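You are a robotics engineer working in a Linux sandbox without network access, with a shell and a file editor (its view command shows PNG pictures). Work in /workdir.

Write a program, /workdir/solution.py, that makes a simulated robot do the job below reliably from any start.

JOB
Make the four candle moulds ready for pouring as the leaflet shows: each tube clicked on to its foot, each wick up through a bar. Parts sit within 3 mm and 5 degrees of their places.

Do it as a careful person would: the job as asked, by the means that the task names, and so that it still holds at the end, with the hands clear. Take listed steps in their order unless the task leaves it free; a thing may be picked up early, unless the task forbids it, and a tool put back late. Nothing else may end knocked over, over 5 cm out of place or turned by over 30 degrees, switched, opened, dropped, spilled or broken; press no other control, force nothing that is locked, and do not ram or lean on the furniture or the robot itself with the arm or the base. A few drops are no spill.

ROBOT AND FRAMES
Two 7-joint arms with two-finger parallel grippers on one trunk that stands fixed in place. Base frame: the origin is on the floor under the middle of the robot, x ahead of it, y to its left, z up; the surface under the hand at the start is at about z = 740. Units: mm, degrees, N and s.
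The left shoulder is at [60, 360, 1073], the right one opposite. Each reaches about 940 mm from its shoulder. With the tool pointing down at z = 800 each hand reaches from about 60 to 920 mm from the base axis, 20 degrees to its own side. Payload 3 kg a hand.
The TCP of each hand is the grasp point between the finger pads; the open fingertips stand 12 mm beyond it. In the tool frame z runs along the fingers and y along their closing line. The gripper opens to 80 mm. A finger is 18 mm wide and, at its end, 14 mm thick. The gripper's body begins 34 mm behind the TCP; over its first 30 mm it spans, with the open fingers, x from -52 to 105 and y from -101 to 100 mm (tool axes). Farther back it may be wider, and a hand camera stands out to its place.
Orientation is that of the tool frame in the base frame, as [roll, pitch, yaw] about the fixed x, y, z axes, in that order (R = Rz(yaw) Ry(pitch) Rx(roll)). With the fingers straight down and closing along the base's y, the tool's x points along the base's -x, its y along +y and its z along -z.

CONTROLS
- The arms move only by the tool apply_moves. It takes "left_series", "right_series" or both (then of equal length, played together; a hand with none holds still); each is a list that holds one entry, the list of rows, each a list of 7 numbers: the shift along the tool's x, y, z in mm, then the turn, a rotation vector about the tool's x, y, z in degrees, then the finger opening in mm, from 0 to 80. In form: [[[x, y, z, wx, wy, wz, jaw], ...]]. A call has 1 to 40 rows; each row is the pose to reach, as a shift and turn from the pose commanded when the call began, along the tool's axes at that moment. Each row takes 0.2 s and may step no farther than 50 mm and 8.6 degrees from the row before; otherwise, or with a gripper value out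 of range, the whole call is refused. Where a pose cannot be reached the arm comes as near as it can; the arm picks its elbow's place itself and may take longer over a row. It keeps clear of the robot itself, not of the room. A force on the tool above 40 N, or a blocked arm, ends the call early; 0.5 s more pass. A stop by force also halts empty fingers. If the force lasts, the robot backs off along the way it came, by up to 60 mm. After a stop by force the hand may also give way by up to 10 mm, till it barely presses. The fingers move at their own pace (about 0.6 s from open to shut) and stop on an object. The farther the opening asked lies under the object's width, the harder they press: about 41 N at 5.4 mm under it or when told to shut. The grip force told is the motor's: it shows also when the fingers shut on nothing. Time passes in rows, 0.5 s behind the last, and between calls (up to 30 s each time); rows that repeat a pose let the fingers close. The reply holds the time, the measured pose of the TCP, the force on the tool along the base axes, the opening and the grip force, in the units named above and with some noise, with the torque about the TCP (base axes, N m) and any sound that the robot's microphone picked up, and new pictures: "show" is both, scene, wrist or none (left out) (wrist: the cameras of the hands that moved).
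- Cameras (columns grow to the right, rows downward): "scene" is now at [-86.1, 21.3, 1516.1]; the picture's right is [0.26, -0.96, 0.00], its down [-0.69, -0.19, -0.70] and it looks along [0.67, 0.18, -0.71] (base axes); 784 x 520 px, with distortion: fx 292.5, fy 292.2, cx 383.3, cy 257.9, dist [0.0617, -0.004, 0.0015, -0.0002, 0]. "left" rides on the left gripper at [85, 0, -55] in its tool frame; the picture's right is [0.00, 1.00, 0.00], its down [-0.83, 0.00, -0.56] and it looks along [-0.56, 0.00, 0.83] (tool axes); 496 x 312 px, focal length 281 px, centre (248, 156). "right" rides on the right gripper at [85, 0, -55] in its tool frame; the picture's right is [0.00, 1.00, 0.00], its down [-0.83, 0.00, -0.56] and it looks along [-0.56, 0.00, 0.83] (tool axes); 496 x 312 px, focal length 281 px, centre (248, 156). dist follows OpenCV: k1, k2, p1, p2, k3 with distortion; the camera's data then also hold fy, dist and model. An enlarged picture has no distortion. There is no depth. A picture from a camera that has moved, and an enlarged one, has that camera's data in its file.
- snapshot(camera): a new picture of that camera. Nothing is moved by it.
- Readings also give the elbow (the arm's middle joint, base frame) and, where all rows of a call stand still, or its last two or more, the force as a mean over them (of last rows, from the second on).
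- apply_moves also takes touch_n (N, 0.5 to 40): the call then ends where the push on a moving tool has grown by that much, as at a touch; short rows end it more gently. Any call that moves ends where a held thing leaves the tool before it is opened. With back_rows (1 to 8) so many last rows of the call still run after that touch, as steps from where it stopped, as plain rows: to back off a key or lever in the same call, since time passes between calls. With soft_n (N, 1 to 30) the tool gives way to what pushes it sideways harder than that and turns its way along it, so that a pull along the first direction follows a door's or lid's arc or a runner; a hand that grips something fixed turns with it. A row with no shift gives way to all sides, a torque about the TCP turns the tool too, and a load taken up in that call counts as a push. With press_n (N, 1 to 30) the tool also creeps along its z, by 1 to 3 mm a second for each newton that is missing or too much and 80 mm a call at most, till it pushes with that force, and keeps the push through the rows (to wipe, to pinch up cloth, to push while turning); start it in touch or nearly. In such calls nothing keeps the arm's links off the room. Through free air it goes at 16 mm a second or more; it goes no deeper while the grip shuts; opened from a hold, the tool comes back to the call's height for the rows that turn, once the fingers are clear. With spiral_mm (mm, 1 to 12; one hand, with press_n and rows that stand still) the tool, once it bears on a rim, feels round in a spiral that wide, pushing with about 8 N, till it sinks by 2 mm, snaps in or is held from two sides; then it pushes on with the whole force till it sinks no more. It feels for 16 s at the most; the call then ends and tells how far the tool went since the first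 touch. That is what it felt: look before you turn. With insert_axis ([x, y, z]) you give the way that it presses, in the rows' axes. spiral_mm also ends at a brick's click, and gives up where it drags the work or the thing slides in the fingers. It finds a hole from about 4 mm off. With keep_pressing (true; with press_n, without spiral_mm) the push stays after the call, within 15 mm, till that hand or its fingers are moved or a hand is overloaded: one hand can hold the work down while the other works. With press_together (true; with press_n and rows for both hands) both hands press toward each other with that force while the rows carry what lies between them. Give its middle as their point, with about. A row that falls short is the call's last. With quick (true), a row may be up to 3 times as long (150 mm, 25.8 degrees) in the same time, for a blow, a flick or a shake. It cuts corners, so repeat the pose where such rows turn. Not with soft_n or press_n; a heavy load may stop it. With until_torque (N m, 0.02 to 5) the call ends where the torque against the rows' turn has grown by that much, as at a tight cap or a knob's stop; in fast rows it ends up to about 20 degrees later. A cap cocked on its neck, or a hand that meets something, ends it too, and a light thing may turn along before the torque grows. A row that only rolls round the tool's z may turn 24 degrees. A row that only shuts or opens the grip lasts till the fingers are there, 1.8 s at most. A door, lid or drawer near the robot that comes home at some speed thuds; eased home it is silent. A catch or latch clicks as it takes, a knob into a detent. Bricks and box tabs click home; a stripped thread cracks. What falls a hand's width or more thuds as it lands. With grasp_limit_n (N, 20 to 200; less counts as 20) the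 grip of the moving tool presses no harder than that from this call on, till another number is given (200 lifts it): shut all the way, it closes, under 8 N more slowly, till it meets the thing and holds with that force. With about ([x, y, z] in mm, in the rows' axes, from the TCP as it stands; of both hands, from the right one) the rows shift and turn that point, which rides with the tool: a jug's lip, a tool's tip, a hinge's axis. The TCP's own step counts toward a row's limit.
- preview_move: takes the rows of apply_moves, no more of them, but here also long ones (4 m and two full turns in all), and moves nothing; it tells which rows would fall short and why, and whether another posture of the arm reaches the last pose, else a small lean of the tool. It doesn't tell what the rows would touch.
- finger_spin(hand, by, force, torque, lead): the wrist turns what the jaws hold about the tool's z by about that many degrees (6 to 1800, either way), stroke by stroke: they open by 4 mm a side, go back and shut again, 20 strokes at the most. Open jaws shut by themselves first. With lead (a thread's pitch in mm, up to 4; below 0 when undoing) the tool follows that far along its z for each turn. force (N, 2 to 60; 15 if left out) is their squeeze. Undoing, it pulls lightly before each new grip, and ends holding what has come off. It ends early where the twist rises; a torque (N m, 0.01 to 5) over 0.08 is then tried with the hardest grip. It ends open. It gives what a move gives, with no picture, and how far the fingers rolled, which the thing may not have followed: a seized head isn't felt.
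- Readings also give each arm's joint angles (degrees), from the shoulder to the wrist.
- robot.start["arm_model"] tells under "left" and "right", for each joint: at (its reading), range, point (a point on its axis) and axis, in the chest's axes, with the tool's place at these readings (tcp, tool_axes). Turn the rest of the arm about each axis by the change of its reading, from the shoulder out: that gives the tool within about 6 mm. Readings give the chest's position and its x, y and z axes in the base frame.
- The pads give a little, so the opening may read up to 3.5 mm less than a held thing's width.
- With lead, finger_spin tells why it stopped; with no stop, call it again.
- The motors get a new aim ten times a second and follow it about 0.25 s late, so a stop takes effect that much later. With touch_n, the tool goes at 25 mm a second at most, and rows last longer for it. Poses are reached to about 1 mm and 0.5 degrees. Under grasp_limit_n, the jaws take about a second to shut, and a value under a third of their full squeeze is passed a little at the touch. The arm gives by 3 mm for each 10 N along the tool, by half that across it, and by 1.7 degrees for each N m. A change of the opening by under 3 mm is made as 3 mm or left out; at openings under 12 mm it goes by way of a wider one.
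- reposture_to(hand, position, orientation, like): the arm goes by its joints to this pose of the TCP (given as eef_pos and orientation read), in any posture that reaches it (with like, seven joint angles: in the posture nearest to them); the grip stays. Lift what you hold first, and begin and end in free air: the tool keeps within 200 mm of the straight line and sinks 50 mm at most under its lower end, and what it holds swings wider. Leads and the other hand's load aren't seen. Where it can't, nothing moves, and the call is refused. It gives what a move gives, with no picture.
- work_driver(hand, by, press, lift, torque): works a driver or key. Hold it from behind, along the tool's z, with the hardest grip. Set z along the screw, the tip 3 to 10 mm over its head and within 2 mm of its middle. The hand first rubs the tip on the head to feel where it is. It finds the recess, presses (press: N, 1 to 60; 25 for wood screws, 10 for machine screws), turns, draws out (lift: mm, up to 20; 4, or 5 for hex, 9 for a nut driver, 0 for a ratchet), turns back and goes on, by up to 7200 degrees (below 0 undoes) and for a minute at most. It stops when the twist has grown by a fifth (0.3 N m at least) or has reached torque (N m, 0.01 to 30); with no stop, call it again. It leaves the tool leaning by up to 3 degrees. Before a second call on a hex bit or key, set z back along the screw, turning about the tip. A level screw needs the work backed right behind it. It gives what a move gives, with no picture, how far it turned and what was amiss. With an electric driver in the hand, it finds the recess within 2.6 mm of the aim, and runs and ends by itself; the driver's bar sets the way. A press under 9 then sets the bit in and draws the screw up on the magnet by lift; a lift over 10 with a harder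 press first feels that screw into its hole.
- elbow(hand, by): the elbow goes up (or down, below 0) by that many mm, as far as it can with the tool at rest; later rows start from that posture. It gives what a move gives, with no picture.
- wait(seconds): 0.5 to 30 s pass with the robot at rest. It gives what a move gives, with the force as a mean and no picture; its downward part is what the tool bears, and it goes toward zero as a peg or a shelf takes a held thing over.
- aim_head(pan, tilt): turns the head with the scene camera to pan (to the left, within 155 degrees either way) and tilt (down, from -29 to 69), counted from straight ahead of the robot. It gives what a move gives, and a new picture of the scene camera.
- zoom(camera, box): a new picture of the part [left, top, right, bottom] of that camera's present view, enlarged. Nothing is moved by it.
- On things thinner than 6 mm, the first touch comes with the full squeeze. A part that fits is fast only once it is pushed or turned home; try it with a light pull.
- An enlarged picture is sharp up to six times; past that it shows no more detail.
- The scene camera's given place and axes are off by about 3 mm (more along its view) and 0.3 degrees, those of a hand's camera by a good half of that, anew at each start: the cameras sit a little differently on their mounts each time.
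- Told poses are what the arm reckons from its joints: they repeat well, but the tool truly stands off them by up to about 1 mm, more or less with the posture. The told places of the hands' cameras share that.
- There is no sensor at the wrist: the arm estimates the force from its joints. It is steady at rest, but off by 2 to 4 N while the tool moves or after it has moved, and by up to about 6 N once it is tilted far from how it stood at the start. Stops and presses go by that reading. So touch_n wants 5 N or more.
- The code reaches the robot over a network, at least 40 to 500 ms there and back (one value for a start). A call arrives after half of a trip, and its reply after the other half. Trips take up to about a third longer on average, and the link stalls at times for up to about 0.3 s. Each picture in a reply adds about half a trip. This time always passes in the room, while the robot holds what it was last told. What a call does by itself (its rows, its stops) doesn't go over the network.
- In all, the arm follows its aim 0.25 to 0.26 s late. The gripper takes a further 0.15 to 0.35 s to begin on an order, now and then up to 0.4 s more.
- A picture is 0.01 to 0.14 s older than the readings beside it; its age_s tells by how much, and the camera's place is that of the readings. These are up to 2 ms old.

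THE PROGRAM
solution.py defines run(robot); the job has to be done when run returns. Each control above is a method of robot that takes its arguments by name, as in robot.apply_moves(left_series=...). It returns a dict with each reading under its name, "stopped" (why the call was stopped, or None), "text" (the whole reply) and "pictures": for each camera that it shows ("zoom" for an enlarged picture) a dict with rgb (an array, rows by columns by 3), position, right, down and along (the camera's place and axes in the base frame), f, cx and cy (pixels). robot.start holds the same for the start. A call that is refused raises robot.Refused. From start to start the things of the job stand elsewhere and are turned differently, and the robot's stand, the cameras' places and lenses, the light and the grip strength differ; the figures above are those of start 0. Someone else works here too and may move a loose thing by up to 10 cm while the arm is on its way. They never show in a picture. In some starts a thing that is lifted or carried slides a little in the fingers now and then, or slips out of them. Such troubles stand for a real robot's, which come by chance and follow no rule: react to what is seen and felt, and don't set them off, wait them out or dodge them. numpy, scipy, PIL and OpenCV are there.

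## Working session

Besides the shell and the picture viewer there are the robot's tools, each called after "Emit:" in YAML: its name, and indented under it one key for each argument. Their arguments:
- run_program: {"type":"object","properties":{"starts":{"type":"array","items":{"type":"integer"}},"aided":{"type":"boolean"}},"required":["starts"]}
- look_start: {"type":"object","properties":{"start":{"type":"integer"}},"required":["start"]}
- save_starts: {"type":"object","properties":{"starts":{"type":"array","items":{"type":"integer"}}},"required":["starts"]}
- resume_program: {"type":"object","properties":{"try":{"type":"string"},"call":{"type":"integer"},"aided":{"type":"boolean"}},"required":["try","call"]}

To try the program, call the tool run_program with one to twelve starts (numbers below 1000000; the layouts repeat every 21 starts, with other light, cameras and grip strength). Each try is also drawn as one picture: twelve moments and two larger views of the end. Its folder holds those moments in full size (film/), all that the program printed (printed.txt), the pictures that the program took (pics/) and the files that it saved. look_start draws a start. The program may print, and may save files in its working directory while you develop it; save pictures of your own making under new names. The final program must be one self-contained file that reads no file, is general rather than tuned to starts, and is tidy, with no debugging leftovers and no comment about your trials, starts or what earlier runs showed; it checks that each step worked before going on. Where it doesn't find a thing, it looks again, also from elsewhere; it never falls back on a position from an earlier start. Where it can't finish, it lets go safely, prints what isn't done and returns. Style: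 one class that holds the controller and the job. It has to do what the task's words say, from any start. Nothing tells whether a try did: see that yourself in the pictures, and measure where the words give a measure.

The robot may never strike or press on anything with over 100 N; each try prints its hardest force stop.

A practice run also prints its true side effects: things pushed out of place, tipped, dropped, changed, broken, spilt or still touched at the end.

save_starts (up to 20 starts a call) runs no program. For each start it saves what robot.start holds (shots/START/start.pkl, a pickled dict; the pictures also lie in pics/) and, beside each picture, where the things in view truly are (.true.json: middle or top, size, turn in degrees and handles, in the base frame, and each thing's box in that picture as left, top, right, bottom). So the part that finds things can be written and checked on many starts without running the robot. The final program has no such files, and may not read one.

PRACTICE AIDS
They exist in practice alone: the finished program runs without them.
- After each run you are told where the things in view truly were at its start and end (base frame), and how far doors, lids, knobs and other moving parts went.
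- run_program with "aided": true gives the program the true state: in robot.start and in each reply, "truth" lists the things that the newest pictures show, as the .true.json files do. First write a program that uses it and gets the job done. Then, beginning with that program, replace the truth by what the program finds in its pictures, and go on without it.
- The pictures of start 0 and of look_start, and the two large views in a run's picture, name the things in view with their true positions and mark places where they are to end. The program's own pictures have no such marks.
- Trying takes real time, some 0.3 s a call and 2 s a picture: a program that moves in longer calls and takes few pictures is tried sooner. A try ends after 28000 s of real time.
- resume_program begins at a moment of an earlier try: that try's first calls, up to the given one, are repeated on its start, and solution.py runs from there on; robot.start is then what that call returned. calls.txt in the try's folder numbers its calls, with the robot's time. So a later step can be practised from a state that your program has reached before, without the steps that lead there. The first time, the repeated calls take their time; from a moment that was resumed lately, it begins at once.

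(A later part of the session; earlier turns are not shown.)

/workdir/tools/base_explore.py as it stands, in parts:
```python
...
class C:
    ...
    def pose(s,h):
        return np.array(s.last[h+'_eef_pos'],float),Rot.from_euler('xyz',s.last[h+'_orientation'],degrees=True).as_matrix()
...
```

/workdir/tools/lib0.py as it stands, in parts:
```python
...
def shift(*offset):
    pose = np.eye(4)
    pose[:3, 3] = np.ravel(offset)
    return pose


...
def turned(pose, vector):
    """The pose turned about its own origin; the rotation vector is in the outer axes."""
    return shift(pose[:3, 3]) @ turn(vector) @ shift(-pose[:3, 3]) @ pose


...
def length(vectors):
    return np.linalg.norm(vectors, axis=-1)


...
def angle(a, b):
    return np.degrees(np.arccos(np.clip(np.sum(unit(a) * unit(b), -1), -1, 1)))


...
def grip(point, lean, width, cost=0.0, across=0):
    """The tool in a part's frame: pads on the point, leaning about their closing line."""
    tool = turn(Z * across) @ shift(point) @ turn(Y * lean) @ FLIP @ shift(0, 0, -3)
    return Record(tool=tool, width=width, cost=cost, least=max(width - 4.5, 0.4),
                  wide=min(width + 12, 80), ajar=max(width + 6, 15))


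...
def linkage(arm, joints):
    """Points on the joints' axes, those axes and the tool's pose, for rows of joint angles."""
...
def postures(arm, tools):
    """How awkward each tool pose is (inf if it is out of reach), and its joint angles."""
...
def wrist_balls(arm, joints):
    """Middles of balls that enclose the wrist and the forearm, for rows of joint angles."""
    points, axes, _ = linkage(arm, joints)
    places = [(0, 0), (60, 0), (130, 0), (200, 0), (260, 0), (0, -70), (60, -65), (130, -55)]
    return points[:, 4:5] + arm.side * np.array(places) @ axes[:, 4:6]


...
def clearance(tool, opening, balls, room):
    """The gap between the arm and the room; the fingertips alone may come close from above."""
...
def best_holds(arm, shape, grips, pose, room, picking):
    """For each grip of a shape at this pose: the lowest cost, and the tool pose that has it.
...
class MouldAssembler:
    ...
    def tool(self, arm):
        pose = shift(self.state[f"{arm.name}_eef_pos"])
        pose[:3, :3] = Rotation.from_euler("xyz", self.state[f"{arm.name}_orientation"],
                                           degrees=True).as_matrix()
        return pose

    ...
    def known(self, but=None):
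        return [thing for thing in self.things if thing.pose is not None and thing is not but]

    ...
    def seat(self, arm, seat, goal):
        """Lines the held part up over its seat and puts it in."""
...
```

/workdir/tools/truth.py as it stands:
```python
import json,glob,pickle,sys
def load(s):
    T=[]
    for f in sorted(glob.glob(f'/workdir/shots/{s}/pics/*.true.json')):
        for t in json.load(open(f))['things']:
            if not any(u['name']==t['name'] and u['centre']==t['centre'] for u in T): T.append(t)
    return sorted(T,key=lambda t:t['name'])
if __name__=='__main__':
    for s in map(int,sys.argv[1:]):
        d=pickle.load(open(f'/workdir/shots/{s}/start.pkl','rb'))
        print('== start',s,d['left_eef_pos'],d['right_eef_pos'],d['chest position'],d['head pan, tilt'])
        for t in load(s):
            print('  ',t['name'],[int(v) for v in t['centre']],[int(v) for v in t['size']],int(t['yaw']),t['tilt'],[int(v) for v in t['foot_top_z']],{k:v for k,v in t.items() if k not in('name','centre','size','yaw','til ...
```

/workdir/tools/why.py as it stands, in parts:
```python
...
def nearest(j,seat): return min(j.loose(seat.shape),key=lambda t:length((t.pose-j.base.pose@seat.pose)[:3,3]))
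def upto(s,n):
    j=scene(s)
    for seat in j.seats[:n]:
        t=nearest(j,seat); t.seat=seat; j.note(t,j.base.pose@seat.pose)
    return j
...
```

View /workdir/pics/m.png

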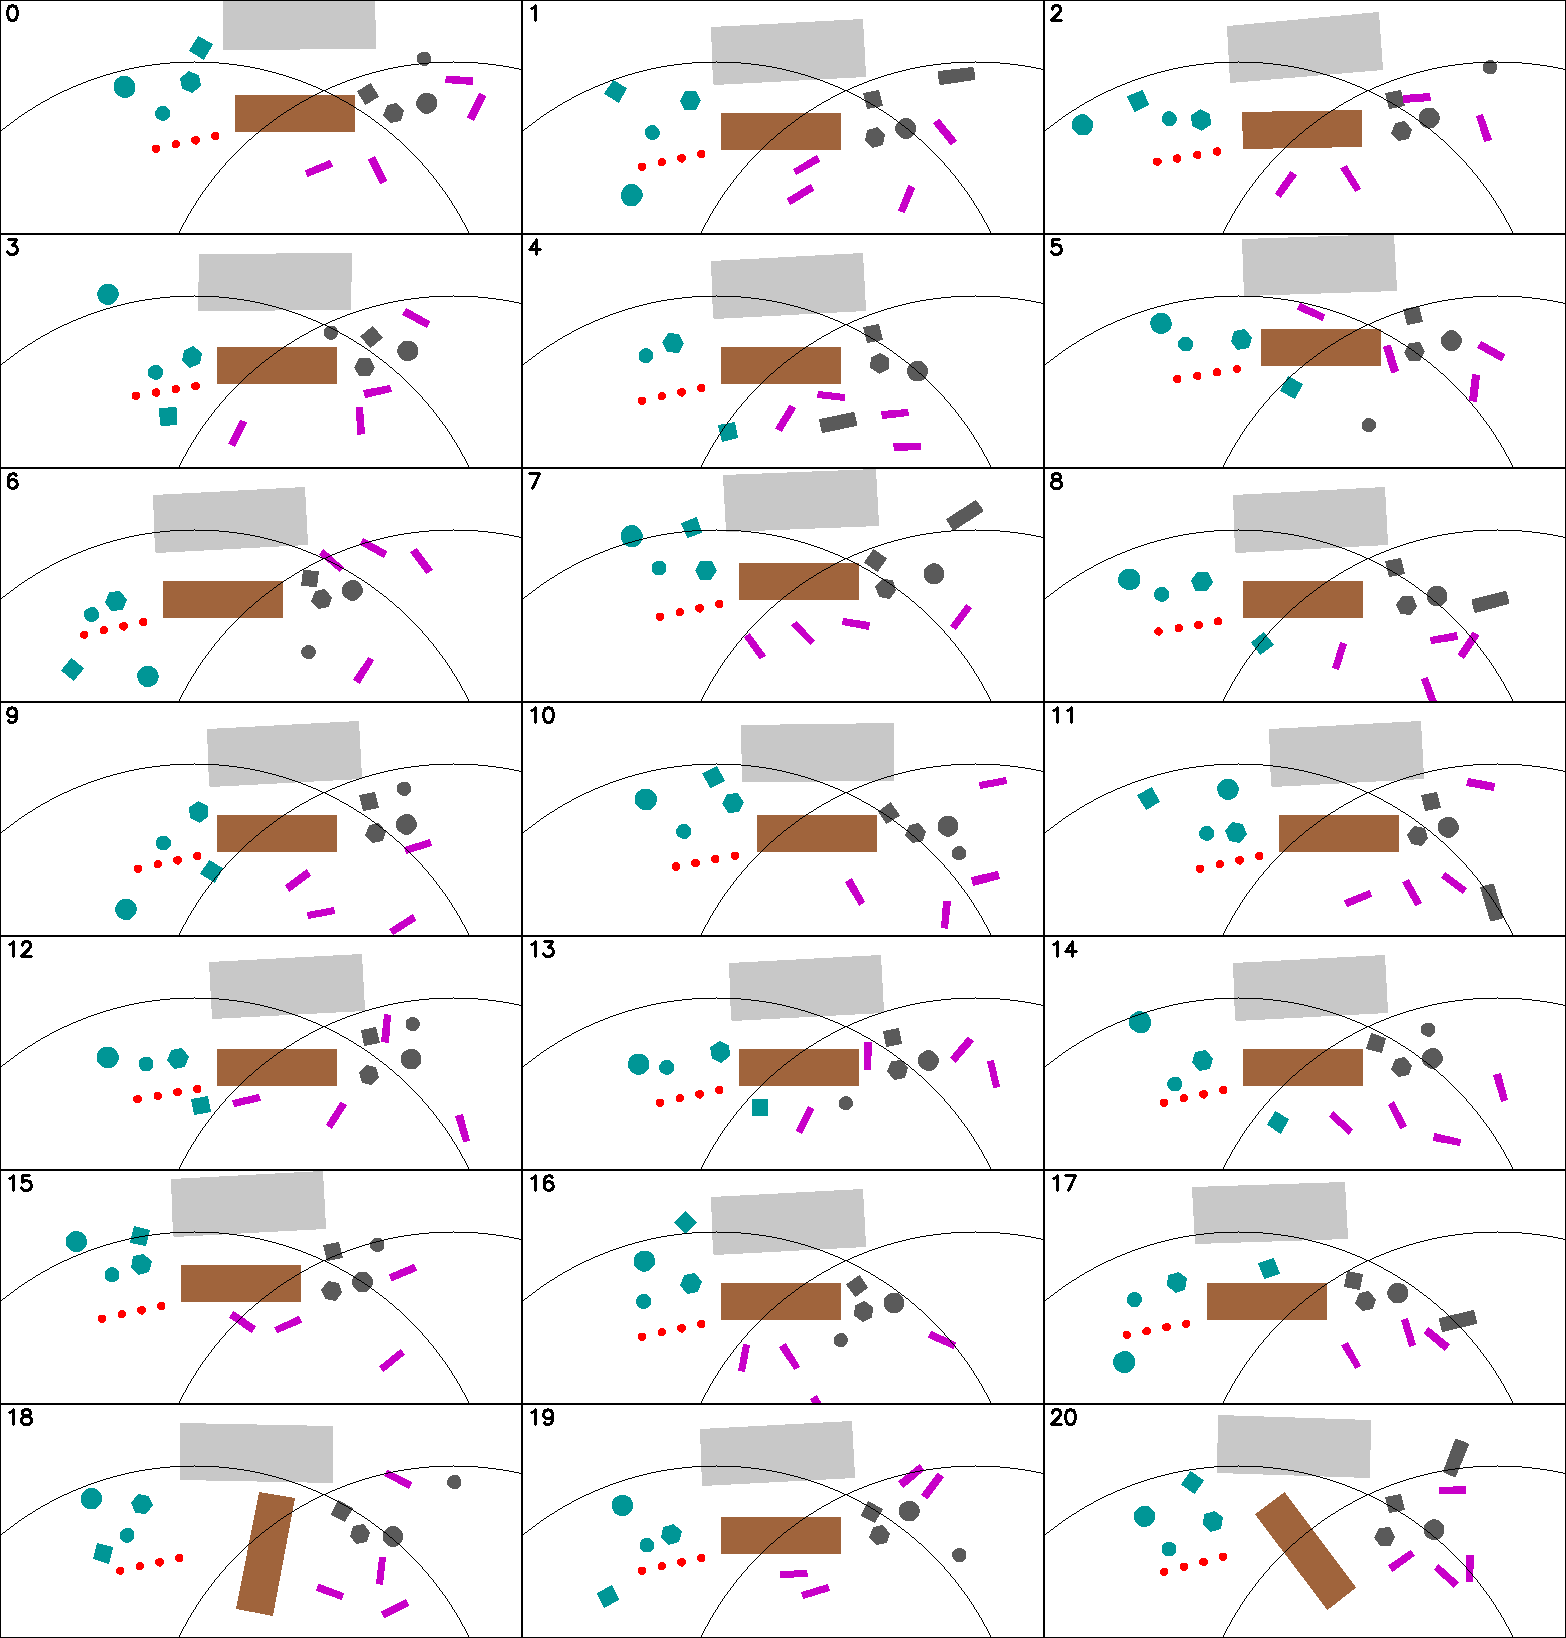

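```bash
cd /workdir && cat > /tmp/t.py <<'E'
import sys; sys.path.insert(0,'/workdir/tools')
from why import *
for s,n,n0 in ((0,2,2),(3,0,0),(7,0,0),(7,2,2),(15,0,0),(16,2,2),(7,11,11),(20,11,11),(1,11,11),(5,13,0),(13,12,12)):
    j=upto(s,n0); seat=j.seats[n]; sh=seat.shape; t=nearest(j,seat); room=j.room(t)
    G=list(sh.grips)
    if sh.kind=='tube':
        for sk in (-25,25):
          for a in (50,60,-50,-60):
            g=grip((3*np.sign(a),0,48-18),a,36.4); g.tool=turned(g.tool,X*sk); g.wide=62; g.cost=9; G.append(g)
    arm=min(j.arms,key=lambda a:length(t.pose[:2,3]-a.points[0,:2]))
    c0=best_holds(arm,sh,G,t.pose,room,True)[0]
    for o in j.known(t):
        if not o.seat and o.shape.radius<100: o.pose=None
    room=j.room(t); c,T=best_holds(arm,sh,G,t.pose,room,True)
    print(s,seat.name,'with %.1f'%c0.min())
    for i in np.argsort(c+[g.cost for g in G])[:4]:
        if np.isfinite(c[i]):
            st,q=postures(arm,T[i:i+1]); pts=linkage(arm,q)[0][0]
            print('    %d cost %.1f+%.1f w%.0f'%(i,c[i],G[i].cost,G[i].width),G[i].tool[:3,3],'lean %.0f'%angle(T[i,:3,2],-Z),q[0].round(),'spare %.1f'%(719-length(pts[4]-pts[0])),'gap %.1f'%clearance(T[i],G[i].wide,wrist_balls(arm,q)[0],room))
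E
python /tmp/t.py
```

```text
0 foot of the square mould with inf
    47 cost 7.7+5.0 w62 [-5.9 -5.9  5.4] lean 44 [   7.   84.  -14.   42.  -22.   16. -139.] spare 6.2 gap 3.8
3 foot of the wide mould with 5.4
    1 cost 5.4+0.0 w56 [-1.9  0.  10. ] lean 40 [ -19.   85.    6.   40.   -4.   15. -185.] spare 4.2 gap 23.1
    31 cost 4.6+2.0 w56 [-7.9  0.   5.8] lean 40 [ -12.   83.   -8.   44.  -11.   15. -154.] spare 7.5 gap 18.9
    0 cost 6.8+0.0 w56 [-2.3  0.   9.6] lean 50 [  -9.   87.  -18.   43.  -13.    4. -143.] spare 6.7 gap 9.9
    32 cost 5.1+2.0 w56 [-7.7  0.   5.8] lean 35 [ -18.   84.    5.   39.   -2.   21. -185.] spare 4.2 gap 25.0
7 foot of the wide mould with 2.1
    0 cost 2.5+0.0 w56 [-2.3  0.   9.6] lean 37 [ -15.   75.   -1.   56.   -1.   12. -171.] spare 23.0 gap 25.0
    10 cost 3.0+0.0 w56 [2.3 0.  9.6] lean 36 [-10.  76. -10.  52. -16.  20.  41.] spare 17.3 gap 9.0
    9 cost 3.1+0.0 w56 [ 1.9  0.  10. ] lean 27 [-16.  78.   0.  45.   1.  30.   7.] spare 8.8 gap 25.0
    1 cost 3.6+0.0 w56 [-1.9  0.  10. ] lean 27 [ -16.   78.    0.   45.    1.   30. -173.] spare 8.8 gap 25.0
7 foot of the square mould with inf
    1 cost 3.8+0.0 w44 [-1.9  0.  10. ] lean 40 [   4.   73.  -14.   61.  -13.    9. -142.] spare 31.8 gap 5.3
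    0 cost 4.7+0.0 w44 [-2.3  0.   9.6] lean 50 [  12.   78.  -29.   64.   -9.   -3. -133.] spare 36.8 gap 9.5
    31 cost 3.0+2.0 w44 [-7.9  0.   5.8] lean 40 [   5.   73.  -15.   63.  -13.    8. -142.] spare 36.0 gap 7.7
    30 cost 3.4+2.0 w44 [-8.1  0.   5.6] lean 45 [   9.   74.  -22.   65.  -12.    1. -137.] spare 39.2 gap 10.3
15 foot of the wide mould with inf
    1 cost 4.6+0.0 w56 [-1.9  0.  10. ] lean 40 [ -18.   82.   -8.   43.  -12.   16. -153.] spare 6.9 gap 25.0
    0 cost 5.4+0.0 w56 [-2.3  0.   9.6] lean 50 [ -13.   84.  -21.   42.  -35.   17. -108.] spare 5.9 gap 18.3
    31 cost 4.0+2.0 w56 [-7.9  0.   5.8] lean 40 [ -18.   81.   -9.   47.  -12.   14. -152.] spare 11.3 gap 25.0
    32 cost 4.3+2.0 w56 [-7.7  0.   5.8] lean 35 [ -23.   81.    3.   44.   -0.   20. -184.] spare 8.1 gap 25.0
16 foot of the square mould with inf
7 tube of the slim mould with inf
20 tube of the slim mould with 1.2
    28 cost 1.7+0.4 w36 [ 2.6  0.  40.5] lean 30 [  15.   73.   -9.   56.  -18.   27. -130.] spare 23.4 gap 25.0
    16 cost 1.7+0.4 w36 [-2.6  0.  40.5] lean 30 [ 15.  73.  -9.  56. -18.  27.  50.] spare 23.3 gap 11.5
    27 cost 1.7+0.4 w36 [ 2.3  0.  40.9] lean 40 [  21.   73.  -20.   62.  -25.   16. -116.] spare 33.7 gap 20.1
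    12 cost 2.1+0.0 w36 [ 2.3  0.  31.9] lean 40 [  20.   75.  -18.   58.  -25.   17. -117.] spare 26.6 gap 20.1
1 tube of the slim mould with 0.9
    52 cost 0.6+2.0 w36 [ 7.8  0.  41. ] lean 25 [ 14.  68.  -8.  60. -21.  41. -67.] spare 29.4 gap 23.0
    51 cost 1.6+2.0 w36 [ 7.6  0.  41.5] lean 33 [ 17.  72. -11.  55. -30.  48. -59.] spare 20.6 gap 17.1
    45 cost 1.7+2.0 w36 [-7.8  0.  41. ] lean 25 [  -7.   72.    7.   53.   21.   47. -118.] spare 18.0 gap 23.0
    50 cost 3.9+2.0 w36 [ 7.3  0.  41.9] lean 42 [ 19.  77. -11.  45. -38.  58. -54.] spare 9.0 gap 10.7
5 bar of the hexagon mould with 2.6
    72 cost 2.8+3.0 w74 [-0.  -1.  10.3] lean 20 [   6.   71.   12.   59.  -12.   31. -185.] spare 27.1 gap 6.9
    85 cost 2.6+5.0 w74 [-0. -1. 13.] lean 20 [   6.   71.   12.   59.  -12.   31. -185.] spare 27.6 gap 7.8
    89 cost 3.1+5.0 w74 [-0.  1. 13.] lean 20 [ 13.  70.   2.  59.   3.  31. -13.] spare 28.2 gap 4.0
    71 cost 5.1+3.0 w74 [-0.  -1.5 10.6] lean 30 [   4.   69.   13.   68.  -14.   15. -185.] spare 45.3 gap 3.2
13 bar of the wide mould with 0.9
    77 cost 0.9+3.0 w74 [-0.   1.5 10.6] lean 30 [ 10.  58.  12.  80.  31.  37. -97.] spare 75.5 gap 11.9
    70 cost 1.2+3.0 w74 [-0.  -1.9 10.6] lean 40 [ 6. 59. 15. 80. 43. 39. 71.] spare 75.7 gap 11.5
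    76 cost 1.3+3.0 w74 [-0.   1.  10.3] lean 20 [ 15.  58.   8.  79.  20.  39. -85.] spare 71.2 gap 7.0
    71 cost 1.8+3.0 w74 [-0.  -1.5 10.6] lean 30 [12. 58. 10. 80. 33. 38. 82.] spare 75.0 gap 6.4
```

```bash
cd /workdir && cat > /tmp/t.py <<'E'
import sys; sys.path.insert(0,'/workdir/tools')
from why import *
j=upto(7,11); seat=j.seats[11]; sh=seat.shape; t=nearest(j,seat); room=j.room(t); arm=j.arms[1]
for depth in (10,16):
 for sk in (25,35,45,-25,-35,-45):
  G=[]
  for a in (45,50,55,60,65,-45,-50,-55,-60,-65):
    g=grip((3*np.sign(a),0,48-depth),a,36.4); g.tool=turned(g.tool@shift(0,0,3),X*sk)@shift(0,0,-3); g.wide=78; G.append(g)
  print(depth,sk,best_holds(arm,sh,G,t.pose,room,True)[0])
E
python /tmp/t.py; python tools/truth.py 7 | grep -E "slim mould tube|board"; python tools/truth.py 16 | grep -E "square|board|base"
```

```text
10 25 [4.5 4.7 inf inf inf inf inf inf inf inf]
10 35 [3.7 3.7 4.1 inf inf inf inf inf inf inf]
10 45 [3.9 3.3 3.4 4.3 inf inf inf inf inf inf]
10 -25 [inf inf inf inf inf inf inf inf inf inf]
10 -35 [inf inf inf inf inf inf inf 5.8 inf inf]
10 -45 [inf inf inf inf inf inf inf 5.  3.9 inf]
16 25 [4.9 inf inf inf inf inf inf inf inf inf]
16 35 [4.  4.  4.6 inf inf inf inf inf inf inf]
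16 45 [4.1 3.6 3.8 inf inf inf inf inf inf inf]
16 -25 [inf inf inf inf inf inf inf inf inf inf]
16 -35 [inf inf inf inf inf inf inf 6.2 inf inf]
16 -45 [inf inf inf inf inf inf inf 5.4 inf inf]
   slim mould tube [949, -330, 758] [36, 36, 96] -147 90 [733, 783] 
   mould base [715, 180, 752] [330, 100, 24] -90 0 [740, 764] 
   square mould foot [935, 446, 753] [44, 44, 27] 134 0 [740, 767] 
   square mould tube [758, -31, 789] [42, 42, 82] 125 0 [748, 830] 
```

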